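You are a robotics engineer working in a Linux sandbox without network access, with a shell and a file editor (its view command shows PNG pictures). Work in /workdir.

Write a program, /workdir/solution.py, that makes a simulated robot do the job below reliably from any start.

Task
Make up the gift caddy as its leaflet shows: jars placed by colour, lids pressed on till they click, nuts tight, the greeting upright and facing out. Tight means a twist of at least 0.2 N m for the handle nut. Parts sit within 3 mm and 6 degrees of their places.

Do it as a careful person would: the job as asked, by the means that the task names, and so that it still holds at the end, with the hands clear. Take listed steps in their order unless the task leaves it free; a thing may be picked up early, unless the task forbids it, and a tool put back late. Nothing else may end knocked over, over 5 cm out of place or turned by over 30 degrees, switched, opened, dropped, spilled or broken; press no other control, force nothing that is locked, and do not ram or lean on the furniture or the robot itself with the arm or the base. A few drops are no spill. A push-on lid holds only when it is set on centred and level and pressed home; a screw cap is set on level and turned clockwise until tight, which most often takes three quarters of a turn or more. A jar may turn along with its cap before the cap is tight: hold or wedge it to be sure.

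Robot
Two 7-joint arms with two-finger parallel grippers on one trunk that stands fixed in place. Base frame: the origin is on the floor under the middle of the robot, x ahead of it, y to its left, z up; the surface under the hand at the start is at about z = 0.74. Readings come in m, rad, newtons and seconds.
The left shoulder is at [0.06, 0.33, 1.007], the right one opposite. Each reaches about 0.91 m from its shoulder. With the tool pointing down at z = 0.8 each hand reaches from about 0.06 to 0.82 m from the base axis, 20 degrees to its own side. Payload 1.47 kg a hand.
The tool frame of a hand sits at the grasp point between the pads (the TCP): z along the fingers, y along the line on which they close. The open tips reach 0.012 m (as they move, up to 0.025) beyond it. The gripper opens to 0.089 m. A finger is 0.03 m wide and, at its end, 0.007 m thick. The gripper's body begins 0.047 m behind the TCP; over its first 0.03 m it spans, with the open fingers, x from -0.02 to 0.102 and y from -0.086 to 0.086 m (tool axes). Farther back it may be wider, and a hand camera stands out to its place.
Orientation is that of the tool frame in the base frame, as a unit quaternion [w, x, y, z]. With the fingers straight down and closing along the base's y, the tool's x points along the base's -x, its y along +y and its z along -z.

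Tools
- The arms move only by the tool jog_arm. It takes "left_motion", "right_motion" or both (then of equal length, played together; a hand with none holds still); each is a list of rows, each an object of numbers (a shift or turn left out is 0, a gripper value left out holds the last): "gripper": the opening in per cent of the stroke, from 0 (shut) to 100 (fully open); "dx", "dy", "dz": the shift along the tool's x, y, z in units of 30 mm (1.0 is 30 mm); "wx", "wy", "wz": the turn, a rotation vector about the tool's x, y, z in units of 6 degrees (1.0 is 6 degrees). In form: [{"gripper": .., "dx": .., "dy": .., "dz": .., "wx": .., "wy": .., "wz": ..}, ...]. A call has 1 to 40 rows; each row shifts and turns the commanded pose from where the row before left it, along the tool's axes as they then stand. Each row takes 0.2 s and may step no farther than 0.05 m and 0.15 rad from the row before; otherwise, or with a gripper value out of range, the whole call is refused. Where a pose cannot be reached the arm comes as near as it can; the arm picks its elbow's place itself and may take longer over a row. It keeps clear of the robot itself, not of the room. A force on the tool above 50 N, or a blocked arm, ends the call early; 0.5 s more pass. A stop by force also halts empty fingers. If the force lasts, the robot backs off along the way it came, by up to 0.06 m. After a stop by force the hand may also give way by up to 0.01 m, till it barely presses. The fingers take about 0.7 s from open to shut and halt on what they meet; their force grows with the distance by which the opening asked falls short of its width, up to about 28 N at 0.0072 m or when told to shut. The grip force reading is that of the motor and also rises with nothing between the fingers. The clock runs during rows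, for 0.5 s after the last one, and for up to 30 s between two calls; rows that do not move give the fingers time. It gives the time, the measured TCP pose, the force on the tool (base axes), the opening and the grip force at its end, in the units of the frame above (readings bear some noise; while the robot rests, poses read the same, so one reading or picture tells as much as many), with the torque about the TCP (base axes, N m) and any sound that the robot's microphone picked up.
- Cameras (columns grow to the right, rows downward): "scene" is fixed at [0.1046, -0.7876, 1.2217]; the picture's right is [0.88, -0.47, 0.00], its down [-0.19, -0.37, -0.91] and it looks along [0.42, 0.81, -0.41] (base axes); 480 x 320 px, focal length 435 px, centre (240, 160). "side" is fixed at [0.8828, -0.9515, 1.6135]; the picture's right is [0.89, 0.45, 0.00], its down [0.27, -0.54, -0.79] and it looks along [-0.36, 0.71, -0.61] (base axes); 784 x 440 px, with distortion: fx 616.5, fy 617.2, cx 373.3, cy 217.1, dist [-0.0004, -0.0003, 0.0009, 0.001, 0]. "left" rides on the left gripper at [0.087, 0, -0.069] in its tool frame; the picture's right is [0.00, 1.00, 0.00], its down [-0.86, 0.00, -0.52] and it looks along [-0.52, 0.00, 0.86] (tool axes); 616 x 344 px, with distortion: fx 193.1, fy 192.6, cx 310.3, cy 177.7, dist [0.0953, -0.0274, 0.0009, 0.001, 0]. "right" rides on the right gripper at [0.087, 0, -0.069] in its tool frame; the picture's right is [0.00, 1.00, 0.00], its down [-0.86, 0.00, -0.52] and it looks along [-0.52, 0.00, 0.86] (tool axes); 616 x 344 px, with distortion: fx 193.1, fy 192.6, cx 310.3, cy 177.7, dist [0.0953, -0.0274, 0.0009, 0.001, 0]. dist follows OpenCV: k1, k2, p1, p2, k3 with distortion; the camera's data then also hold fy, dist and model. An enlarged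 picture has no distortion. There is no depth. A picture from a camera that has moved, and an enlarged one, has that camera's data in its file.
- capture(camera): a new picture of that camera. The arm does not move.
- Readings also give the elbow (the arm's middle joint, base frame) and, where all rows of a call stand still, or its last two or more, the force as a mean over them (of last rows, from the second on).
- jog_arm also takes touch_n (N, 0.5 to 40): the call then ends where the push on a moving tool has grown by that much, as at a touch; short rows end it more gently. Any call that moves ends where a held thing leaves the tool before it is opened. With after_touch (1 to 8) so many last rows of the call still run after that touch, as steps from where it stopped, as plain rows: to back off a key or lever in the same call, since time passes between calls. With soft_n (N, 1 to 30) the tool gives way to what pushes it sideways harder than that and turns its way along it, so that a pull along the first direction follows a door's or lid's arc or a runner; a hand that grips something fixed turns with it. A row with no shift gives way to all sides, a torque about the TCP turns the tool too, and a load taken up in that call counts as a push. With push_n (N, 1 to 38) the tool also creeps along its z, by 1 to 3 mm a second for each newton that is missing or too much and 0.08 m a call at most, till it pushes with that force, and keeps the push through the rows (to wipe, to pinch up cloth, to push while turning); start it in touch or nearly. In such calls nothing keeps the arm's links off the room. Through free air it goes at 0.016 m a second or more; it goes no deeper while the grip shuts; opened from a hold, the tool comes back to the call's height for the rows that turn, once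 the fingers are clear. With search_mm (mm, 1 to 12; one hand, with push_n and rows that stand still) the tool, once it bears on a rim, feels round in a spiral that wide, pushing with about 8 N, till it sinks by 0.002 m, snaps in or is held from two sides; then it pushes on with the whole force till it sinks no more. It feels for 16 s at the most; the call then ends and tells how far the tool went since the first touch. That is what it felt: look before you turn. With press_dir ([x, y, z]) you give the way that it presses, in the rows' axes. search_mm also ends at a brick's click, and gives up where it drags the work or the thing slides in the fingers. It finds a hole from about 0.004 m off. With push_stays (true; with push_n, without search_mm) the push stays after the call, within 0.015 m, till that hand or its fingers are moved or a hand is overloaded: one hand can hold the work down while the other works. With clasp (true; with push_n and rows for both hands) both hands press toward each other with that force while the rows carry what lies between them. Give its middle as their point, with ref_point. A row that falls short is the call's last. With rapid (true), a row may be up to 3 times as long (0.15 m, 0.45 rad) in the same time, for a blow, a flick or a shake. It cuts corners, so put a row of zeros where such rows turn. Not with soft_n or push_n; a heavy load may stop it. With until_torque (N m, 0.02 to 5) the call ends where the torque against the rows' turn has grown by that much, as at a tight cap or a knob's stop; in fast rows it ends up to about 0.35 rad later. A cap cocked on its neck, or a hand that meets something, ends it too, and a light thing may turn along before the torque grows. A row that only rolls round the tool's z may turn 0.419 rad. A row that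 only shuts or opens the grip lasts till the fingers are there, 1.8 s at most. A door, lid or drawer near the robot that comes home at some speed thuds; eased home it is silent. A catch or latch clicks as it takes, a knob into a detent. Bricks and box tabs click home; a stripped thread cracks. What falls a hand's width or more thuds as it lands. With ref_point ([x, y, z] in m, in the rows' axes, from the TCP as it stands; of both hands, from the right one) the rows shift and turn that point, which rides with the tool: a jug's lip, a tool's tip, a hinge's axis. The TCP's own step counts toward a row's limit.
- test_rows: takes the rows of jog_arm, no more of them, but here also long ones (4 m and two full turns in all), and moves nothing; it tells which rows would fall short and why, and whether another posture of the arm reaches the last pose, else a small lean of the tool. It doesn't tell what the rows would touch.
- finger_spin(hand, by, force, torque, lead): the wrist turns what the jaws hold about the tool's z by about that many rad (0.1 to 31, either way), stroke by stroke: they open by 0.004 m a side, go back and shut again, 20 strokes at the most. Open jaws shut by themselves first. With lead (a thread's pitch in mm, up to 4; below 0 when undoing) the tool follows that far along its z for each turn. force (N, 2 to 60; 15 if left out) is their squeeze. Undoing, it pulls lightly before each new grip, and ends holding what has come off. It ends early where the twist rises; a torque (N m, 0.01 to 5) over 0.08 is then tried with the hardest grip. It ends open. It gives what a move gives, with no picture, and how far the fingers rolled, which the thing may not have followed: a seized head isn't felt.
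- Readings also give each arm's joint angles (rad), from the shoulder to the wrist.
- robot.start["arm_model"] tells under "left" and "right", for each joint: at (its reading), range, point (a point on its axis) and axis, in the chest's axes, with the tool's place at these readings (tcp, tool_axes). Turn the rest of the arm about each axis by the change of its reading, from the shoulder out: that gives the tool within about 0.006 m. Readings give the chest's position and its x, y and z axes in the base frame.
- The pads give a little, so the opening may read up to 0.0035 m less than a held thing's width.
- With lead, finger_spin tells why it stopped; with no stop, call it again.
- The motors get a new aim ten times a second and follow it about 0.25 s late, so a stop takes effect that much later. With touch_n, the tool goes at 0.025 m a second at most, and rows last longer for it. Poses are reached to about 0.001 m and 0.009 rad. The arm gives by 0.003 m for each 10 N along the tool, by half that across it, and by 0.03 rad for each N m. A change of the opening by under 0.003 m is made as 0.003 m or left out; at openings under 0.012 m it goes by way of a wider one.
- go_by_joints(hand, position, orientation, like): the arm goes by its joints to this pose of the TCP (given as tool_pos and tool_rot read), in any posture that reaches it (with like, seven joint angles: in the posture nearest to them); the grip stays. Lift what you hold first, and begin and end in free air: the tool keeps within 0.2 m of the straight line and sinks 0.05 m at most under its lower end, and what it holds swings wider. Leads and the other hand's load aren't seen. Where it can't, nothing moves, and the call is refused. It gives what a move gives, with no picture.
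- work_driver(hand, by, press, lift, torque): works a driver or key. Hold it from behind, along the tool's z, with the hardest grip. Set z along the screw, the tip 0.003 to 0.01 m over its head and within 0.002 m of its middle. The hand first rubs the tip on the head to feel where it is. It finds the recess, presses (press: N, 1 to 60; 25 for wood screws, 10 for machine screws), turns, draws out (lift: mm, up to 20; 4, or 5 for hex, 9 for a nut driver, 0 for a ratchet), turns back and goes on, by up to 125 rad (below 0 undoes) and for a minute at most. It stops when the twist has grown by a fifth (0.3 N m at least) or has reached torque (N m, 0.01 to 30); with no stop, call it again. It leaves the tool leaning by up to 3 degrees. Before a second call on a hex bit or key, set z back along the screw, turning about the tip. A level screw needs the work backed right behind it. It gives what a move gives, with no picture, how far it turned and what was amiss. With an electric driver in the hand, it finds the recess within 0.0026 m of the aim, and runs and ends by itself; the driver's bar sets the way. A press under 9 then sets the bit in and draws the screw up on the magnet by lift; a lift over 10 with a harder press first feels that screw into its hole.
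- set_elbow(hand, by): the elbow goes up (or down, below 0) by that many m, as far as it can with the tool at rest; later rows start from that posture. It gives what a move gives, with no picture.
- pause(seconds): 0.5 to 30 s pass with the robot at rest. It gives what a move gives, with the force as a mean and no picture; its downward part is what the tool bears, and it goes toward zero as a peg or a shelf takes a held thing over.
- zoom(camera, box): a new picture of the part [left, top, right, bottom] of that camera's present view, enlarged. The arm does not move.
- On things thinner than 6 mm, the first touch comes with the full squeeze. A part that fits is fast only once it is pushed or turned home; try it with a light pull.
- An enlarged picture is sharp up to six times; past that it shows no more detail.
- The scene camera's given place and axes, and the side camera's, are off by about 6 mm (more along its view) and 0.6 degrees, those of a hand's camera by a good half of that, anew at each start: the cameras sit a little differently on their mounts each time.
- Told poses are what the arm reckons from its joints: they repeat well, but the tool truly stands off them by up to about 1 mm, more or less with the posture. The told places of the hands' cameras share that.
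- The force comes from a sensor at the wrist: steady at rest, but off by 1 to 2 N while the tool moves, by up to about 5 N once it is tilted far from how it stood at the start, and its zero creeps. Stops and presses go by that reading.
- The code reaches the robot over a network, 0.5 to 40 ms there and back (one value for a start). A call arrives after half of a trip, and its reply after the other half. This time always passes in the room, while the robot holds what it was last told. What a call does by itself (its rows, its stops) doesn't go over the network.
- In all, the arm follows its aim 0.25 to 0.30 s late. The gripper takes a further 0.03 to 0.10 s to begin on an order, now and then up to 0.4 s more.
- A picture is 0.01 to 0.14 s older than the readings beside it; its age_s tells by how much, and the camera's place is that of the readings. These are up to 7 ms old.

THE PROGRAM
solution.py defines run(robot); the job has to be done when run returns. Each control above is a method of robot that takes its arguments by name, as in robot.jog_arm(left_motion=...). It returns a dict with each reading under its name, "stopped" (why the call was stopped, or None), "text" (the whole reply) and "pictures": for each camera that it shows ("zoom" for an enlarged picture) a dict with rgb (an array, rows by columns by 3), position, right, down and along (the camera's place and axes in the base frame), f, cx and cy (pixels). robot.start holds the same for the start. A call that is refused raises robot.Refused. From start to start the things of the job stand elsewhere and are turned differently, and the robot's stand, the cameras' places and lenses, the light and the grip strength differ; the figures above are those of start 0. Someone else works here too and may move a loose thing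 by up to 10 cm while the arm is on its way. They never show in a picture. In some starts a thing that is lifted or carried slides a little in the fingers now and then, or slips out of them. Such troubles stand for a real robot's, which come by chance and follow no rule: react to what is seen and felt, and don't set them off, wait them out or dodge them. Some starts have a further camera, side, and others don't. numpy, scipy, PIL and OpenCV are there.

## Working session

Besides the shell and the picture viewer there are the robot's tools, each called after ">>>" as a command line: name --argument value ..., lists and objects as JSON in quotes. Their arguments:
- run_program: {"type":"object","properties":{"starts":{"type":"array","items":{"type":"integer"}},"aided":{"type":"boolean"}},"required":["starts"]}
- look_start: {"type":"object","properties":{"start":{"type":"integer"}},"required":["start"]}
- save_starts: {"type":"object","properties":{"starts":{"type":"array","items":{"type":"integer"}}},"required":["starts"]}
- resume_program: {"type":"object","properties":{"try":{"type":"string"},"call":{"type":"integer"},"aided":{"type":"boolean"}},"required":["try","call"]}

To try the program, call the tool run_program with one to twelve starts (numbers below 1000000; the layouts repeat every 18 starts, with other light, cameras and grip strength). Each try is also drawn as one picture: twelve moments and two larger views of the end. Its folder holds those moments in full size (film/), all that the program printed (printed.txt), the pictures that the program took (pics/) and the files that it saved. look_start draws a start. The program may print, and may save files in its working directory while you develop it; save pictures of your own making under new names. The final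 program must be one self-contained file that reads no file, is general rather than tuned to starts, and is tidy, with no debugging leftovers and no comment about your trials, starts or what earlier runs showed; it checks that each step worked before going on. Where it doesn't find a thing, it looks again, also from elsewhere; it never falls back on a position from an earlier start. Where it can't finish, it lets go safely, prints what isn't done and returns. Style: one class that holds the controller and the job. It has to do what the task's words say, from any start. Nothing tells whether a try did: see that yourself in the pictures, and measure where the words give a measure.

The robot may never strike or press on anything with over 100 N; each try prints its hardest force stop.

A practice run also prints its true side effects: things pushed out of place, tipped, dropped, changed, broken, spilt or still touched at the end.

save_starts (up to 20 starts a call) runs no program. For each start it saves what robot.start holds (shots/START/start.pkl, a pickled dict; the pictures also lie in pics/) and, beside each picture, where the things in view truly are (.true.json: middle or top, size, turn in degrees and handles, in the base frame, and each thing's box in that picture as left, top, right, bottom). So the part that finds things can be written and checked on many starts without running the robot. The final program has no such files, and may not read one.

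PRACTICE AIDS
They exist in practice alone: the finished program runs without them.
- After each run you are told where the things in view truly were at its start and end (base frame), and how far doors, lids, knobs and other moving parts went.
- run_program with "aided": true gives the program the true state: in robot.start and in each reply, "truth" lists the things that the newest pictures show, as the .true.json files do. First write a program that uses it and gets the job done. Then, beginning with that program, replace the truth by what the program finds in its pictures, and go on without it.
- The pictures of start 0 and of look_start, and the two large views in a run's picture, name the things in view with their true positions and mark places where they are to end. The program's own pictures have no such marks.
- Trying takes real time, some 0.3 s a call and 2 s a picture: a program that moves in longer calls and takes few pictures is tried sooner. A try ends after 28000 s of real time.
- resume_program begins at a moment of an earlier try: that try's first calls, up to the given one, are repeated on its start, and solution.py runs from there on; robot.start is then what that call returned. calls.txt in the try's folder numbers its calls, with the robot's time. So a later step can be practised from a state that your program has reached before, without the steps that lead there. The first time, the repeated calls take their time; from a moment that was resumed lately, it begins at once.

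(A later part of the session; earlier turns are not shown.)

```bash
cd /workdir && cat src/p4_find.py
```

```text
# ---------------------------------------------------------------- finding things by their colours

def white_balance(rgb):
    """Gains for red, green and blue that make the grey parts of the picture neutral."""
    pixels = np.asarray(rgb)[::2, ::2].reshape(-1, 3).astype(np.float32)
    pixels = pixels[(pixels.min(1) > 60) & (pixels.max(1) < 245)]
    gains = np.ones(3, np.float32)
    for tolerance in (0.25, 0.15, 0.1, 0.07):
        balanced = pixels * gains
        grey = pixels[balanced.min(1) > (1 - tolerance) * balanced.max(1)]
        if len(grey) > 100:
            gains = 1 / np.median(grey / grey.mean(1, keepdims=True), 0)
    return gains


def tint(view, colour, blur=1):
    """A mask of the pixels that have the colour, blurred by so many pixels."""
    if (colour, blur) not in view.maps:
        balanced = cv2.GaussianBlur(view.rgb.astype(np.float32), (0, 0), 0.8) * view.gains / 255
        hue, saturation, value = cv2.split(cv2.cvtColor(balanced, cv2.COLOR_RGB2HSV))
        mask = np.any([((hue - first) % 360 < last - first) & (saturation >= least) & (saturation <= most)
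                       for first, last, least, most in COLOURS[colour]], 0) & (value > 0.06)
        view.maps[colour, blur] = cv2.GaussianBlur(mask.astype(np.float32), (0, 0), blur)
    return view.maps[colour, blur]


def blinded(view, others):
    """The view without the pixels that the other things take up."""
    free = view.free.copy()
    for other, frame in others:
        for solid in other.shape:
            corners = carry(inverse(view.camera) @ frame, rim(solid, 2 * MM))
            if corners[:, 2].min() > 0.02:
                cv2.fillConvexPoly(free, cv2.convexHull(np.round(project(view, corners)).astype(np.int32)), 0)
    return Record(**{**vars(view), "free": free})


def coloured_share(patches, frames, views, blur):
    """For each pose, the share of the patches' points that the views show in the patches' colours."""
    hits, seen = np.zeros((2, len(frames)))
    for view, (colour, rows) in product(views, patches):
        change = (inverse(view.camera) @ frames).astype(np.float32)
        points, normals = (rows[:, i:i + 3] @ change[:, :3, :3].transpose(0, 2, 1) for i in (0, 3))
        points += change[:, None, :3, 3]
        pixels = project(view, points)
        weight = np.clip(-(normals * unit(points)).sum(2) - 0.15, 0, 1) * shown(view, pixels, 1) * (points[..., 2] > 0.02)
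        width = np.clip(round(blur * view.f / np.linalg.norm(change[:, :3, 3], axis=1).mean()), 1, 12)
        hits += (weight * sample(tint(view, colour, int(width)), pixels)).sum(1)
        seen += weight.sum(1)
    return hits / (seen + 0.02 * sum(len(rows) for _, rows in patches) + 1e-6)


def agreement(model, frames, views, blur=MM):
    """For each pose, how much more the views show the model's colours on it than beside it (up to 1)."""
    frames = np.asarray(frames)
    return coloured_share(model.painted, frames, views, blur) - 0.7 * coloured_share(model.beside, frames, views, blur)


def presence(model, views, places):
    """For each place, how much of the model's colours the views show round it (up to 1)."""
    hits, seen = np.zeros((2, len(places)))
    for view in views:
        local = carry(inverse(view.camera), places)
        pixels = project(view, local)
        width = int(view.f * min(model.half[0], 0.026) / np.linalg.norm(local.mean(0))) * 2 + 1
        weight = shown(view, pixels, 1) & (local[:, 2] > 0.02)
        mask = sum(tint(view, colour) for colour, _ in model.painted) * view.free
        hits += weight * sample(cv2.blur(np.minimum(mask, 1), (width, width)), pixels)
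        seen += weight
    return hits / (seen + 0.2)


def climb(model, frame, views, step, angle):
    """Slide and turn the pose on its support till its colour agrees best. Returns it with its agreement."""
    for _ in range(5):
        middle = carry(frame, model.middle)
        tries = [pose(middle + (x, y, 0)) @ spin(2, turned) @ pose(-middle) @ frame
                 for x, y, turned in product((0, -step, step), (0, -step, step), (0, -angle, angle) if angle else (0,))]
        scores = agreement(model, tries, views, step / 3)
        frame, step, angle = tries[scores.argmax()], step * 0.6, angle * 0.6
    return frame, scores.max()


def beyond(board, points):
    """How far each point lies outside the board, along the board's x and y."""
    return np.abs(carry(inverse(board), points)[..., :2]) - MODELS["board"].half[:2]


def support(board, points, overhang=0.0):
    """The height of what lies under each point: the board or the table."""
    return np.where(beyond(board, points).max(-1) < overhang, BOARD_TOP, TABLE_TOP) if board is not None else BOARD_TOP


def attitudes(kind):
    """The ways in which a thing of this kind rests on a level surface."""
    if kind in JARS:
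        return [pose()] + [pose((0, 0, 0.026)) @ spin(2, yaw) @ spin(1, 90) for yaw in range(0, 180, 20)]
    yaws = {"board": range(-15, 16, 5), "caddy": range(0, 180, 10), "bar": range(0, 180, 5)}
    return [spin(2, yaw) for yaw in yaws.get(kind, (0,))]


def candidates(kind, views, middle, reach, board, count=1):
    """Up to `count` poses near the middle where the views show such a thing, each with its agreement."""
    model = MODELS[kind]
    step = float(np.clip(0.2 * model.half[0], 0.004, 0.014))
    places = np.mgrid[-reach:reach:step, -reach:reach:step, :1].reshape(3, -1).T + np.r_[middle[:2], BOARD_TOP + model.middle[2]]
    places = places[presence(model, views, places) > 0.22]
    frames = np.zeros((0, 4, 4))
    for attitude in attitudes(kind):
        turned = np.tile(attitude, (len(places), 1, 1))
        turned[:, :2, 3] = places[:, :2] - carry(attitude, model.middle)[:2]
        turned[:, 2, 3] += support(board, places, 0.008)
        frames = np.vstack([frames, turned])
    scores = [score for first in range(0, len(frames), 2000)
              for score in agreement(model, frames[first:first + 2000], views, step / 2)]
    frames, found = frames[np.argsort(scores)[::-1]], []
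    while len(frames) and len(found) < count:
        frame, score = climb(model, frames[0], views, step, 90 / len(attitudes(kind)) if len(attitudes(kind)) > 1 else 0)
        found.append((frame, score))
        middles = frames[:, :3, :3] @ model.middle + frames[:, :3, 3]
        frames = frames[np.linalg.norm(middles - carry(frame, model.middle), axis=1) > 1.6 * model.half[:2].max()]
    return found


def tipped(model, frame, board):
    """The pose of a flat thing that has tipped over the board's edge onto the table, or None where it cannot."""
    outside = beyond(board, carry(frame, model.middle))
    axis = int(outside.argmax())
    outward = board[:3, axis] * np.sign(carry(inverse(board), frame[:3, 3])[axis])
    edge = board[:3, 3] + outward * MODELS["board"].half[axis]
    overhang = ((carry(frame, model.hull) - edge) @ outward).max()
    if outside.max() < -0.005 or overhang > 2 * model.half[0] + 0.02:
        return None
    angle = np.arcsin(min((BOARD_TOP - TABLE_TOP) / max(overhang, MM), 0.6))
    hinge = pose(edge, turn(np.cross(UP, outward) * angle)) @ pose(-edge)
    result = hinge @ lifted(frame, BOARD_TOP - frame[2, 3])
    return pose((carry(frame, model.middle) - carry(result, model.middle)) * (1, 1, 0)) @ result


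def legibility(kind, frame, views, others):
    """How well the views bear out the print that the thing has at this pose: above 0 if more for than against.

    Print shows as changes of tone along its lines.
    """
    total = 0.0
    for view, (sign, rows) in product(views, zip((1, -1), PRINT[kind])):
        points, normals = carry(frame, rows[:, :3]), rows[:, 3:] @ frame[:3, :3].T
        seen = ((unit(view.camera[:3, 3] - points) * normals).sum(1) > 0.4) & unhidden(view, points, others)
        along = 0.5 * MM * np.cross(frame[:3, 2], normals[seen])
        before, after = (sample(view.tone, project(view, carry(inverse(view.camera), points[seen] + step))) for step in (-along, along))
        total += sign * (np.clip(np.linalg.norm(after - before, axis=1) - 2 * view.grain, 0, 0.1) - 0.004).sum()
    return total


def right_way(kind, frame, views, others):
    """The pose turned so that the thing's print reads as the views show it; as it is, where they don't tell."""
    twins = [frame @ turned for turned in likenesses(kind)]
    scores = [legibility(kind, twin, views, others) + 0.1 * (twin is twins[0]) for twin in twins]
    print("READ", np.round(scores, 1), end=" ")  # DEV
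    return twins[np.argmax(scores)]


def settle(kind, frame, views, others, board):
    """The exact pose of a thing that rests near the given pose, and the share of its edges that show there."""
    model = MODELS[kind]
    outside = beyond(board, carry(frame, model.middle)).max()
    level = (4, 4, 0.3), (0.01, 0.01, 6)
    if kind in JARS:
        frame, found = fit_pose(model, frame, views, others, *level)
        return right_way(kind, frame, views, others) if lean(frame) > 45 else frame, found
    frame = pose(frame[:3, 3] * (1, 1, 0), spin(2, heading(frame)))
    fits = [fit_pose(model, lifted(frame, height), views, others, *level)
            for height, possible in ((BOARD_TOP, outside < 0.006), (TABLE_TOP, outside > 0.006)) if possible]
    leaning = tipped(model, lifted(frame, BOARD_TOP), board)
    if leaning is not None:
        fits.append(fit_pose(model, leaning, views, others, (4, 4, 1.5), (4, 4, 4)))
    return max(fits, key=lambda fit: np.nan_to_num(fit[1]))


def find_parts(views, wanted, middle, reach, others, board):
    """The loose parts near the middle, as (kind, pose), up to the wanted number of each kind."""
    found = []
    for group in ((*JARS, "lid"), ("bar", "nut")):
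        taken = others + [(MODELS[kind], frame) for kind, frame in found]
        rest = [blinded(view, taken) for view in views]
        offers = []
        for kind in (kind for kind in group if wanted.get(kind)):
            for frame, score in candidates(kind, rest, middle, reach, board, wanted[kind] + 1):
                if score > 0.22:
                    frame, share = settle(kind, frame, views, taken, board)
                    offers.append((score + np.nan_to_num(share), kind, frame))
        for quality, kind, frame in sorted(offers, key=lambda offer: -offer[0]):
            taken = others + [(MODELS[kind], frame) for kind, frame in found]
            if quality > 0.8 and sum(kind == other for other, _ in found) < wanted[kind] \
                    and gap(MODELS[kind], frame, taken) > -0.005:
                found.append((kind, frame))
    return found


def find_moved(model, frame, contents, views):
    """The pose of a thing that has been pushed aside with its contents (model, pose in its frame), and the share found."""
    def others(place):
        return [(other, place @ home) for other, home in contents]

    shifts = np.mgrid[-0.13:0.131:0.005, -0.13:0.131:0.005, :1].reshape(3, -1).T
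    turned = [frame @ spin(2, yaw) for yaw in range(-45, 46, 3)]
    scores = np.zeros((len(turned), len(shifts)))
    for view, (i, place) in product(views, enumerate(turned)):
        points, tangents = (values[::6] for values in visible_edges(model, place, view, others(place)))
        points = carry(inverse(view.camera), carry(place, points) + shifts[:, None]).astype(np.float32)
        if len(tangents):
            scores[i] += (edge_support(view, points, tangents @ (inverse(view.camera) @ place)[:3, :3].T, 2.5 * MM)
                          * shown(view, project(view, points))).sum(1)
    fits = []
    for _ in range(4):
        i, k = np.unravel_index(scores.argmax(), scores.shape)
        scores[max(i - 2, 0):i + 3, np.linalg.norm(shifts - shifts[k], axis=1) < 0.012] = -np.inf
        place = pose(shifts[k]) @ turned[i]
        fits.append(fit_pose(model, place, views, others(place), (5, 5, 0.01), (0.01, 0.01, 3), (5, 4, 3, 2, 1, 0.5)))
    print("MOVED", [round(f, 2) for _, f in fits])  # DEV
    return max(fits, key=lambda fit: np.nan_to_num(fit[1]))


def find_leaflet(views, board):
    """The pose of the leaflet that leans behind the board, or None."""
    frames = [board @ pose((x, y, TABLE_TOP - BOARD_TOP)) @ spin(2, yaw) @ spin(1, 29)
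              for x in np.arange(0.17, 0.3, 0.012) for y in np.arange(-0.12, 0.22, 0.012) for yaw in range(-20, 21, 5)]
    model = MODELS["leaflet"]
    frame, score = climb(model, frames[agreement(model, frames, views, 0.006).argmax()], views, 0.008, 2)
    return frame if score > 0.5 else None


def find_plates(views, wanted, racks, others):
    """The plates that stand in the racks, as (kind, pose), up to the wanted number of each kind."""
    offers = []
    for rack, kind in product(racks, PLATES):
        if wanted.get(kind) and rack.model.half[1] < MODELS[kind].half[1] and (kind == "plaque") == (rack is racks[-1]):
            frame, found = fit_pose(MODELS[kind], rack.frame, views, others, (1, 4, 0.01), (0.01, 0.01, 1),
                                    (3, 2, 1, 0.5), rack.frame)
            offers.append((np.nan_to_num(found), kind, frame))
    found = []
    for share, kind, frame in sorted(offers, key=lambda offer: -offer[0]):
        if share > 0.5 and sum(kind == other for other, _ in found) < wanted[kind] \
                and gap(MODELS[kind], frame, [(MODELS[other], place) for other, place in found]) > 0:
            found.append((kind, frame))
    return found


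# ---------------------------------------------------------------- finding a thing however it lies

def strange_edges(view, colour, others):
    """The picture's edges of this colour (or any) that no known thing accounts for, or None if there are none.

    For each of their pixels this gives its ray, and the normal of the plane through the eye and the edge;
    for each pixel of the picture, which of them is nearest and how far (pixels) it is.
    """
    field = edge_field(view)
    rows, columns = np.nonzero(field.any(2) & (tint(view, colour, 2) > 0.12 if colour else True))
    known = [np.full((1, 4), -99.0)]
    for model, frame in others:
        pixels, normals = edge_normals(view, inverse(view.camera) @ frame, *visible_edges(model, frame, view, others))
        known.append(np.c_[pixels, 3 * (normals ** 2 @ (1, -1)), 6 * normals.prod(1)])
    strange = KDTree(np.vstack(known)).query(np.c_[columns, rows, 3 * unit(field[rows, columns])])[0] > 2.2
    rows, columns = rows[strange], columns[strange]
    if len(rows) == 0:
        return None
    blank = np.ones_like(view.free)
    blank[rows, columns] = 0
    distance, labels = cv2.distanceTransformWithLabels(blank, cv2.DIST_L2, 5, labelType=cv2.DIST_LABEL_PIXEL)
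    angle = 0.5 * np.arctan2(*field[rows, columns].T[::-1])
    rays = np.c_[(np.c_[columns, rows] - view.centre) / view.f, np.ones(len(rows))]
    planes = np.cross(rays, np.c_[-np.sin(angle), np.cos(angle), 0 * angle])
    return Record(view=view, rays=unit(rays) @ view.camera[:3, :3].T, planes=unit(planes) @ view.camera[:3, :3].T,
                  nearest=labels - 1, distance=distance)


def trace(own, rest, middle, reach):
    """Follow the rays of one view's edges to where the other views agree best. Returns rows of point and direction."""
    eye, heights = own.view.camera[:3, 3], np.arange(TABLE_TOP - MM, SAFE_Z, 0.8 * MM)
    chosen = np.flatnonzero(np.linalg.norm(np.cross(own.rays, middle - eye), axis=1) < reach)
    chosen = chosen[::len(chosen) // 2500 + 1]
    rays, planes = own.rays[chosen], own.planes[chosen]
    points = (eye + rays[:, None] * ((heights - eye[2]) / np.minimum(rays[:, 2:], -0.1))[..., None]).astype(np.float32)
    weights, nearest = [], []
    for other in rest:
        pixels = project(other.view, carry(inverse(other.view.camera), points)).round()
        columns, rows = np.moveaxis(np.clip(pixels, 0, np.array(other.distance.shape[::-1]) - 1).astype(int), -1, 0)
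        blur = max(1.0, 0.8 * MM * other.view.f / np.linalg.norm(other.view.camera[:3, 3] - middle))
        weights.append(np.exp(-0.5 * (other.distance[rows, columns] / blur) ** 2))
        nearest.append(other.nearest[rows, columns])
    ray, step = np.nonzero(sum(weights) > 1.6)
    normals = np.stack([other.planes[table[ray, step]] for other, table in zip(rest, nearest)], 1)
    askew = unit(np.cross(normals, planes[ray, None])) @ normals.transpose(0, 2, 1)
    votes = np.stack([table[ray, step] for table in weights], 1)[:, None] * np.exp(-50 * askew ** 2)
    votes = votes[np.arange(len(votes)), votes.sum(2).argmax(1)]
    scores = np.zeros(points.shape[:2])
    scores[ray, step] = votes.sum(1)
    best = (step == scores.argmax(1)[ray]) & (votes.sum(1) > 1.6)
    normals = np.hstack([normals[best] * np.sqrt(votes[best, :, None]), planes[ray[best], None]])
    spread, axes = np.linalg.eigh(normals.transpose(0, 2, 1) @ normals)
    return np.c_[points[ray[best], step[best]], axes[:, :, 0]][spread[:, 1] > 0.03]


def wires(views, colour, middle, reach, others):
    """Points in space on the edges of unknown things, their directions, and how well each lines up with its neighbours."""
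    edges = [found for view in views if (found := strange_edges(view, colour, others))]
    found = np.vstack([np.zeros((0, 6))] + [trace(own, [other for other in edges if other is not own], middle, reach)
                                            for own in edges if len(edges) > 2])
    for model, frame in others:
        found = found[distance_to(model.shape, carry(inverse(frame), found[:, :3])) > MM]
    points, tangents = found[:, :3], found[:, 3:]
    distance, near = KDTree(points).query(points, 40, distance_upper_bound=0.006)
    near = np.where(np.isfinite(distance), near, np.arange(len(points))[:, None])
    off = points[near] - points[:, None]
    along, aside = np.abs((off * tangents[:, None]).sum(2)), np.linalg.norm(np.cross(off, tangents[:, None]), axis=2)
    in_line = (along > 0.5 * MM) & (aside < 0.7 * MM + 0.2 * along) & (np.abs((tangents[near] * tangents[:, None]).sum(2)) > 0.93)
    share = in_line.sum(1) / (np.isfinite(distance).sum(1) + 5)
    return Record(points=points[share > 0.07], tangents=tangents[share > 0.07], share=share[share > 0.07])


def edge_pairs(points, tangents, weights, span, count, chance):
    """Random pairs of edge points, up to `span` apart: figures that don't depend on a pair's pose, and a frame that does."""
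    a, b = chance.choice(len(points), (2, 300000), p=weights / weights.sum())
    length, x = np.linalg.norm(points[b] - points[a], axis=1), unit(points[b] - points[a])
    s, t = (tangents[end] * chance.choice((-1, 1), (len(end), 1)) for end in (a, b))
    across = [np.cross(x, tangent) for tangent in (s, t)]
    good = np.flatnonzero((length > span / 4) & (length < span) & ((across[0] * across[1]).sum(1) > -0.1)
                          & (np.linalg.norm(sum(across), axis=1) > 0.7))[:count]
    x, y = x[good], unit(sum(across)[good])
    axes = np.stack([x, y, np.cross(x, y)], 2)
    figures = np.c_[length[good] / MM, 8 * (s[good, None] @ axes)[:, 0], 8 * (t[good, None] @ axes)[:, 0]]
    return figures, poses((points[a[good]] + points[b[good]]) / 2, axes)


def wire_guesses(model, wire):
    """Poses at which many of the model's edges run along the wires, best first."""
    def marks(points, tangents):
        """Edge points as places in a space where those of like direction are near each other."""
        return np.concatenate([points / MM, 4 * tangents ** 2, 5.7 * tangents * np.roll(tangents, 1, -1)], -1)

    if len(wire.points) < 20:
        return []
    chance, span = np.random.default_rng(0), min(2 * model.half.max(), 0.09)
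    seen, places = edge_pairs(wire.points, wire.tangents, wire.share ** 2, span, 6000, chance)
    known, origins = edge_pairs(*model.edges, np.ones(len(model.edges[0])), span, 100000, chance)
    distance, match = KDTree(known).query(seen, 4, distance_upper_bound=2.5)
    frames = places[np.nonzero(np.isfinite(distance))[0]] @ np.linalg.inv(origins[match[np.isfinite(distance)]])
    tree = KDTree(marks(wire.points, wire.tangents))
    for number, reach in ((40, 4), (120, 5), (120, 5), (120, 4), (120, 3), (120, 2.5), (120, 2.5), (120, 2.5)):
        pick = chance.permutation(len(model.edges[0]))[:number]
        points, tangents = (values[pick] @ frames[:, :3, :3].transpose(0, 2, 1) for values in model.edges)
        distance, near = tree.query(marks(points + frames[:, None, :3, 3], tangents), distance_upper_bound=1.5 * reach)
        near = np.minimum(near, len(wire.points) - 1)
        fit = np.exp(-2 * (distance / reach) ** 2) * np.sqrt(wire.share[near])
        frames, points, tangents, near, fit = (values[np.argsort(-fit.sum(1))[:400]] for values in (frames, points, tangents, near, fit))
        across = np.eye(3) - tangents[..., None] * tangents[..., None, :]
        slopes = np.concatenate([across, np.cross(points[..., None, :], across) / 0.03], -1)
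        weighted = (slopes * fit[..., None, None]).swapaxes(-1, -2)
        miss = wire.points[near] - points - frames[:, None, :3, 3]
        step = np.linalg.solve((weighted @ slopes).sum(1) + 0.2 * np.eye(6), (weighted @ miss[..., None]).sum(1))[..., 0]
        frames = poses(frames[:, :3, 3] + step[:, :3], turns_of(step[:, 3:] / 0.03) @ frames[:, :3, :3])
    return list(frames)


def colour_guesses(model, views, middle, reach, others):
    """Poses near the middle at which the views show the model's colours, best first."""
    chance = np.random.default_rng(0)
    places = np.mgrid[-reach:reach:0.006, -reach:reach:0.006, TABLE_TOP + model.half.min():BOARD_TOP + 0.1:0.006]
    places = places.reshape(3, -1).T + middle * (1, 1, 0)
    places = places[np.argsort(-presence(model, views, places))[:6000]]
    for other, frame in others:
        places = places[distance_to(other.shape, carry(inverse(frame), places)) > 0.8 * model.half.min()]
    found = []
    while len(places) and len(found) < 8:
        near = np.linalg.norm(places - places[0], axis=1) < 0.02
        middles, places = chance.choice(places[near], 1500), places[~near]
        turns = Rotation.from_quat(chance.normal(size=(1500, 4))).as_matrix()
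        for spread in (1, 0.7, 0.5, 0.3, 0.2, 0.1):
            frames = poses(middles - turns @ model.middle, turns)
            scores = agreement(model, frames, views, (0.7 + 2 * spread) * MM)
            for other, frame in others:
                scores -= 20 * np.maximum(0.9 * model.half.min() - distance_to(other.shape, carry(inverse(frame), middles)), 0)
            best = np.argsort(-scores)[np.arange(300) % 15]
            middles = middles[best] + chance.normal(0, 5 * MM * spread, (300, 3))
            turns = turns_of(chance.normal(0, 0.25 * spread, (300, 3))) @ turns[best]
        found.append((scores.max(), frames[scores.argmax()]))
    return [frame for _, frame in sorted(found, key=lambda entry: -entry[0])]


def guesses(kind, views, middle, reach, others, board):
    """A few different poses near the middle at which such a thing may lie."""
    model, kept = MODELS[kind], []
    colour = model.painted[0][0] if model.painted else None
    for frame in colour_guesses(model, views, middle, reach, others) if kind in JARS \
            else wire_guesses(model, wires(views, colour, middle, reach, others)):
        if len(kept) < 5 and all(max(misplacement(kind, frame @ turned, other)) > 0.005
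                                 for other in kept for turned in likenesses(kind)):
            kept.append(frame)
    if kind in JARS:
        kept += [frame for frame, _ in candidates(kind, views, middle, reach, board, 2)]
    return kept


def ends_matched(model, frame, views, others):
    """The pose slid along the thing's length till its cross edges lie best on those in the pictures."""
    shifts = np.arange(-25, 26)[:, None] * MM * frame[:3, 1]
    scores = -np.linalg.norm(shifts, axis=1)
    for view in views:
        points, tangents = visible_edges(model, frame, view, [])
        points, tangents = carry(frame, points[np.abs(tangents[:, 1]) < 0.8]), tangents[np.abs(tangents[:, 1]) < 0.8] @ frame[:3, :3].T
        if len(points):
            points = points + shifts[:, None]
            seen = unhidden(view, points.reshape(-1, 3), others).reshape(len(shifts), -1)
            scores += (seen * edge_support(view, carry(inverse(view.camera), points), tangents @ view.camera[:3, :3], MM)).sum(1)
    return pose(shifts[scores.argmax()]) @ frame


def levelled(kind, frame, others):
    """The pose with a slight lean taken out and set down on what lies just under it, or None if it leans more."""
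    model, up = MODELS[kind], frame[2, :3]
    slight = np.abs(up) < 0.16
    if kind in ROUND:
        slight[:2] = np.hypot(*up[:2]) < 0.16
    if slight.sum() < (1 if kind in ROUND else 2):
        return None
    middle = carry(frame, model.middle)
    frame = pose(middle) @ inverse(aimed(frame[:3, :3] @ (up * ~slight))) @ pose(-middle) @ frame
    frame = lifted(frame, 0.003)
    drop = gap(model, frame, others, 0.007)
    return lifted(frame, -drop) if 0 < drop < 0.006 else None


def locate(kind, frames, views, others):
    """The exact pose, near one of the given ones, of a thing that rests on the others. None if the views don't show one."""
    model, offers = MODELS[kind], []
    for frame, turned in product(frames, [pose()] if kind in PRINT else likenesses(kind)):
        frame, _ = fit_pose(model, frame @ turned, views, others, (4, 4, 4), (6, 6, 6), (4, 3, 2))
        frame = frame if kind in ROUND else ends_matched(model, frame, views, others)
        frame, found = fit_pose(model, frame, views, others, (3, 3, 3), (4, 4, 4), (1.5, 1, 0.5, 0.5))
        level = levelled(kind, frame, others)
        if level is not None:
            level, share = fit_pose(model, level, views, others, (2, 2, 0.01), (0.01, 0.01, 3), (2, 1, 0.5, 0.5))
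            frame, found = (level, share) if share > found - 0.13 else (frame, found)
        coloured = coloured_share(model.painted, frame @ np.array(likenesses(kind)), views, MM).max() if model.painted else 1
        afloat = abs(gap(model, frame, others, 0.008))
        apart = min(distance_to(other.shape, carry(inverse(place) @ frame, model.middle)) for other, place in others)
        count = sum(len(visible_edges(model, frame, view, others)[0]) for view in views)
        print("  LOC", kind, round(found, 2), round(coloured, 2), round(afloat * 1000, 1), count, (carry(frame, model.middle) * 1000).round(1), round(lean(frame)), level is frame)  # DEV
        if found > 0.5 and coloured > 0.2 and afloat < 0.006 and apart > 0.4 * model.half.min() - MM:
            offers.append(((found - 0.45 - 30 * max(afloat - MM, 0)) * count, frame))
    frame = max(offers, key=lambda offer: offer[0])[1] if offers else None
    return right_way(kind, frame, views, others) if offers and kind in PRINT and (kind not in JARS or 45 < lean(frame) < 135) else frame
```

```bash
cd /workdir && cat src/p6_look.py
```

```text
    # ------------------------------------------------------------ looking

    def picture(self, hand, points=None, border=0.012):
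        """A picture from the hand's camera, enlarged round the points (base frame) if some are given."""
        lens = self.robot.start["pictures"][hand]
        size = np.array(lens["rgb"].shape[1::-1], float)
        middle, half = size / 2, size / 2
        if points is not None:
            local = carry(inverse(self.tool(hand) @ self.mount[hand]), points)
            flat = np.clip(local[:, :2] / np.maximum(local[:, 2:], 0.02), -1.5, 1.5)
            square = (flat ** 2).sum(1, keepdims=True)
            bent = flat * (1 + lens["dist"][0] * square + lens["dist"][1] * square ** 2)
            pixels = bent * lens["f"] + (lens["cx"], lens["cy"])
            low, high = np.clip([pixels.min(0), pixels.max(0)], 0, size)
            wanted = (high - low) / 2 + border * lens["f"] / max(np.median(local[:, 2]), 0.05)
            half = size / 2 * np.clip((wanted / half).max(), 1 / 6, 1)
            middle = np.clip((low + high) / 2, half, size - half)
        region = [int(round(v)) for v in (*(middle - half), *(middle + half))]
        shot = self.robot.zoom(camera=hand, box=region)["pictures"]["zoom"]
        if hand not in self.gains:
            self.gains[hand] = white_balance(shot["rgb"])
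        axes = Rotation.from_matrix(np.array([shot["right"], shot["down"], shot["along"]]).T).as_matrix()
        tool = pose(self.tool(hand)[:3, 3], axes @ MOUNT[:3, :3].T)
        return make_view(shot, hand, tool, self.mount[hand], self.opening(hand), self.gains[hand])

    def picture_of(self, hand, thing, border=0.012):
        return self.picture(hand, carry(thing.frame, thing.model.hull), border)

    def viewpoints(self, hand, target, distance, pitch):
        """Poses from which the hand's camera faces the target, by their wrist's roll.

        The camera looks straight down at a pitch of 30 degrees, and the tool does at 0.
        """
        inward = unit((self.chains[hand].points[0] - target) * (1, 1, 0))
        found = []
        for yaw in range(0, 360, 20):
            facing = spin(2, yaw) @ spin(1, pitch) @ DOWN
            sight = (facing @ MOUNT)[:3, :3] @ unit(np.array([0, -0.1, 1]))
            for slant, farther in ((0, 1), (0.2, 1), (0.4, 1), (0.6, 1.1), (0.9, 1.2), (1.3, 1.35)):
                eye = target - farther * distance * unit(sight - slant * inward)
                frame = pose(eye - facing[:3, :3] @ MOUNT[:3, 3], facing)
                frame = lifted(frame, max(SAFE_Z + 0.035 - frame[2, 3], 0))
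                right, down, along = carry(inverse(frame @ MOUNT), target)
                if abs(right) > along or not -0.6 < down / along < 0.25 or stretch(self.chains[hand], frame) > 0.63 \
                        or SIDE[hand] * (frame - self.board.frame)[1, 3] < -0.17:
                    continue
                angles = self.posture(hand, frame)
                if angles is not None and abs(angles[6]) < 2.3 and gap(hand_at(STROKE), frame, self.obstacles()) >= 0.03:
                    found.append((angles[6], frame))
                    break
        return [frame for _, frame in sorted(found, key=lambda entry: entry[0])]

    def free_hand(self, point):
        """The hand that is to look at the point: the nearer one, unless it holds something."""
        return min(HANDS, key=lambda hand: (bool(self.held[hand]), np.linalg.norm(self.chains[hand].points[0] - point)))

    def look_from(self, hand, frames, target, radius):
        """Pictures of what lies within the radius of the target, from those of these poses that the hand gets to."""
        views = []
        self.make_way(hand)
        if self.opening(hand) < STROKE - 0.01:
            self.set_grip(hand, STROKE)
        for frame in frames:
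            if self.route(hand, frame):
                self.travel(hand, frame)
                views.append(self.picture(hand, target + rim(cylinder(radius / MM, (-15, 15)), 0)))
        return views

    def look_round(self, hand, target, radius, distance, shares, pitch=0):
        """Pictures of what lies within the radius of the target, from viewpoints at these shares of the wrist's roll."""
        frames = self.viewpoints(hand, target, distance, pitch)
        chosen = sorted({round(share * (len(frames) - 1)) for share in shares if frames}, reverse=bool(self.joints(hand)[6] > 0))
        return self.look_from(hand, [frames[i] for i in chosen], target, radius)

    def look_at_face(self, thing, side):
        """A picture, if one can be had, of the side of a plate that its x points to (1) or away from (-1)."""
        target = self.middle(thing)
        offers = [(side * unit((frame @ MOUNT)[:3, 3] - target) @ thing.frame[:3, 0], hand, frame)
                  for hand in HANDS if not self.held[hand] for frame in self.viewpoints(hand, target, 0.3, -20)]
        return [view for facing, hand, frame in sorted(offers, key=lambda offer: offer[0])[-1:] if facing > 0.4
                for view in self.look_from(hand, [frame], target, thing.model.half.max())]

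    def overview(self, hand, y, x=0.47):
        """A wide picture from high above the table."""
        facing = spin(2, 180) @ spin(1, 31) @ DOWN
        self.make_way(hand)
        self.travel(hand, pose(np.array([x, y, 1.17]) - facing[:3, :3] @ MOUNT[:3, 3], facing))
        return self.picture(hand)

    def calibrate(self, hand, views):
        """Learn how the hand's camera truly sits, from views of the caddy. Returns all the views, corrected."""
        middle = carry(self.caddy.frame, (0, 0, 0.045))
        views = views + self.look_round(hand, middle, 0.12, 0.29, (0.0, 0.5, 1.0), pitch=0)
        views = views + self.look_round(hand, middle, 0.12, 0.29, (0.25, 0.75), pitch=30)
        for _ in range(2):
            self.mount[hand], frame, found = fit_mount(views, self.caddy.frame, self.obstacles(self.caddy))
            for view in views:
                view.camera = view.tool @ self.mount[hand]
            front, back = (coloured_share(MODELS["holder"].painted, np.array([frame @ spin(2, yaw)]), views, MM)[0]
                           for yaw in (0, 180))
            self.place_caddy(frame if front >= back else frame @ spin(2, 180))
            if front >= back:
                break
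        print("CAL", hand, found, front, back)  # DEV
        if found < 0.55 or len(views) < 3:
            raise RuntimeError("the caddy did not show clearly")
        return views

    def survey(self, attempt):
        """Find the board, the caddy, the leaflet and the parts, and calibrate both cameras. Each attempt looks from elsewhere."""
        wide = {hand: [self.overview(hand, y + 0.04 * attempt, 0.47 + 0.02 * attempt)] for hand, y in (("right", -0.1), ("left", 0.3))}
        views = wide["right"] + wide["left"]
        offers = candidates("board", views, np.array([0.55, 0.05]), 0.3, None)
        if not offers or offers[0][1] < 0.6:
            raise RuntimeError("the board was not found")
        self.board.frame = offers[0][0]
        self.leaflet.frame = find_leaflet(views, self.board.frame)
        offers = candidates("caddy", views, self.board.frame[:3, 3], 0.35, self.board.frame)
        if not offers or offers[0][1] < 0.3:
            raise RuntimeError("the caddy was not found")
        self.caddy.frame, _ = fit_pose(self.caddy.model, offers[0][0], views, [], (10, 10, 0.01), (0.01, 0.01, 4), (8, 6, 4, 4, 3, 2, 1))
        views = [view for hand in HANDS for view in self.calibrate(hand, wide[hand])]
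        self.board.frame, _ = fit_pose(self.board.model, self.board.frame, views, self.obstacles(),
                                       (10, 10, 0.01), (0.01, 0.01, 2), (10, 8, 6, 4, 2, 1))
        self.leaflet.frame = find_leaflet(views, self.board.frame)
        self.racks = [Record(name=f"rack {i}", model=model, frame=self.board.frame @ frame) for i, (_, frame, model) in enumerate(RACKS)]
        self.take_stock(wide["right"] + wide["left"])

    def take_stock(self, views=()):
        """Look all over the table for the missing parts, where they stand or lie flat; from more sides while some are left."""
        views = list(views)
        for pitch, shares in ((30, (0.5,)), (10, (0.2, 0.8))):
            for hand, y in (("right", -0.27), ("right", -0.03), ("left", 0.2), ("left", 0.42)):
                if self.missing() and not self.held[hand]:
                    views += self.look_round(hand, carry(self.board.frame, (0.02, y, 0.015)), 0.2, 0.36, shares, pitch)
            wanted = Counter(thing.kind for thing in self.missing())
            found = find_plates(views, wanted, self.racks, self.obstacles())
            others = self.obstacles() + [(MODELS[kind], frame) for kind, frame in found]
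            for kind, frame in found + find_parts(views, wanted, carry(self.board.frame, (0, 0.08, 0)), 0.52, others, self.board.frame):
                thing = next(thing for thing in self.missing() if thing.kind == kind)
                thing.frame = frame
                thing.studied = thing.last_seen is None and kind != "plaque" and lean(frame) < 5 \
                    and abs(beyond(self.board.frame, frame[:3, 3]).max()) > 0.025

    def review(self, spot):
        """Look round the spot from many sides: check what is believed to lie there, and search for what is missing."""
        spot = np.r_[spot[:2], BOARD_TOP + 0.025]
        hand = self.free_hand(spot)
        views = self.look_round(hand, spot, 0.15, 0.27, np.linspace(0, 1, 5)) + self.look_round(hand, spot, 0.15, 0.3, (0.5,), 28)
        if np.linalg.norm(self.middle(self.caddy) - spot) < 0.2 and not self.track(self.caddy, views):
            self.find_caddy()
        doubted = [thing for thing in self.loose() if np.linalg.norm(self.middle(thing) - spot) < 0.14 and not self.confirm(thing, views)]
        sought = self.missing() + doubted
        for thing in doubted:
            self.lose(thing)
        for thing in sought:
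            others = self.obstacles() + self.supports()
            frames = guesses(thing.kind, views, spot, 0.16, others, self.board.frame) + [thing.last_seen] * (thing in doubted)
            thing.frame = locate(thing.kind, frames, views, others)
            print("FOUND", thing.name, thing.frame is not None and ((self.middle(thing) * 1000).round(), round(lean(thing.frame))))  # DEV

    def search(self):
        """Find what is missing: where it was last seen, then all over the table."""
        for thing in self.missing():
            if thing.frame is None and thing.last_seen is not None:
                self.review(carry(thing.last_seen, thing.model.middle))
        if self.missing():
            self.sweeps += 1
            self.take_stock()
        for y, x in product((0.0, 0.2, -0.2, 0.4, -0.36, 0.58), (-0.1, 0.1)):
            if self.missing():
                self.review(carry(self.board.frame, (x, y, 0)))
        if self.missing():
            raise RuntimeError(f"the {self.missing()[0].kind} is missing")

    def find_caddy(self):
        """Find the caddy after it has been moved."""
        middle = self.middle(self.caddy)
        views = self.look_round(self.free_hand(middle), middle, 0.22, 0.33, (0.1, 0.5, 0.9))
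        contents = [(thing.model, thing.home) for thing in self.things if thing.home is not None]
        frame, found = find_moved(self.caddy.model, self.caddy.frame, contents, views)
        if not found > 0.66:
            raise RuntimeError("the caddy was not found")
        self.place_caddy(frame)

    def study(self, thing):
        """Measure a thing closely from several sides."""
        middle = self.middle(thing)
        views = self.look_round(self.free_hand(middle), middle, thing.model.half.max(), 0.24, (0.05, 0.35, 0.65, 0.95))
        if thing.kind == "plaque":
            views += self.look_at_face(thing, -1) or self.look_at_face(thing, 1)
        frame = locate(thing.kind, [thing.frame], views, self.obstacles(thing) + self.supports())
        print("STUDY", thing.name, frame is not None and show(frame, thing.frame))  # DEV
        if frame is None:
            self.lose(thing)
            raise RuntimeError(f"the {thing.kind} is not where it was")
        thing.frame, thing.studied = frame, True

    def track(self, anchor, views, others=()):
        """Measure the caddy or a rack once more. Returns whether it is where it was believed to be."""
        level = pose(np.r_[anchor.frame[:2, 3], BOARD_TOP]) @ spin(2, heading(anchor.frame))
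        frame, found = fit_pose(anchor.model, level, views, self.obstacles(anchor) + list(others), (3, 3, 0.5), (0.05, 0.05, 1),
                                (4, 3, 2, 1, 0.5, 0.3))
        print("TRACK", round(found, 2), show(frame, anchor.frame), end=" ")  # DEV
        there = found > (0.55 if np.linalg.norm((frame - anchor.frame)[:2, 3]) < 1.5 * MM else 0.68)
        if there:
            anchor.frame = frame
            self.place_caddy(self.caddy.frame)
        return there

    def track_caddy(self, views, others=()):
        if not self.track(self.caddy, views, others):
            raise RuntimeError("the caddy is not where it was")

    def confirm(self, thing, views, others=(), height=0.01, tilt=0.01):
        """Measure a resting thing once more. Returns whether it is where it was believed to be."""
        frame, found = fit_pose(thing.model, thing.frame, views, self.obstacles(thing) + list(others), (4, 4, height),
                                (tilt, tilt, 0.01 if thing.kind in ROUND and abs(thing.frame[2, 2]) > 0.99 else 3),
                                (4, 3, 2, 1, 0.5, 0.3))
        print("CONFIRM", thing.name, round(found, 2), show(frame, thing.frame))  # DEV
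        if found > 0.5:
            thing.frame = frame
            if thing.home is not None:
                thing.home = inverse(self.caddy.frame) @ frame
        return found > 0.5

    def watch(self, hand, points, anchor):
        """The other hand's picture of the points, set right by a second one of the anchor."""
        view = self.picture(OTHER[hand], points, 0.02)
        if anchor is not self.board:
            whole = self.picture_of(OTHER[hand], anchor, 0.02)
            found = align(whole, anchor.model, anchor.frame, self.obstacles(anchor) + self.bodies(hand, self.tool(hand)))
            print("ALIGN", round(found, 2), show(whole.camera, view.camera)[-14:], end=" ")  # DEV
            view.camera = whole.camera
        return view

    def measure_load(self, hand, views):
        """Measure how the thing lies in the hand, from the hand's own view and others. Returns whether it has slid."""
        thing, tool = self.held[hand], views[0].tool
        others = self.obstacles() + [(hand_at(self.opening(each)), self.tool(each)) for each in HANDS]
        in_hand, found = fit_load(thing.model, tool, thing.in_hand, views, others)
        print("HELD", round(found, 2), show(in_hand, thing.in_hand), end=" ")  # DEV
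        if found > 0.45:
            thing.in_hand = inverse(tool) @ right_way("plaque", tool @ in_hand, views, others) if thing.kind == "plaque" else in_hand
        slid = max(misplacement(thing.kind, thing.in_hand, inverse(thing.grasp.frame))) > (2.5 + 1.5 * thing.slides) * MM
        if slid:
            thing.slides += 1
            thing.grasp = Record(frame=inverse(thing.in_hand), width=thing.grasp.width, cost=0.0)
        return slid

    def sight(self, hand, thing, place):
        """Measure the held thing and what it goes into. Returns whether the plan for it still stands."""
        anchor = place.anchor if place.anchor in (self.board, *self.racks) else self.caddy
        tool, goal = self.tool(hand), self.goal(place)
        load = [(thing.model, tool @ thing.in_hand)]
        both = np.vstack([carry(frame, thing.model.hull) for frame in (load[0][1], goal)])
        views = [self.picture(hand, both[carry(inverse(tool), both)[:, 0] > min(carry(thing.in_hand, thing.model.hull)[:, 0].max(), 0) - 0.03])]
        if anchor is self.caddy:
            self.track_caddy([*views, self.picture_of(hand, anchor, 0.03)], load)
        elif anchor is not self.board:
            self.track(anchor, [*views, self.picture_of(hand, anchor, 0.03)], load)
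        watched = self.watch(hand, both, anchor)
        slid = self.measure_load(hand, [views[0], watched])
        return not slid and stride(goal, self.goal(place), 0.008) < 1
```

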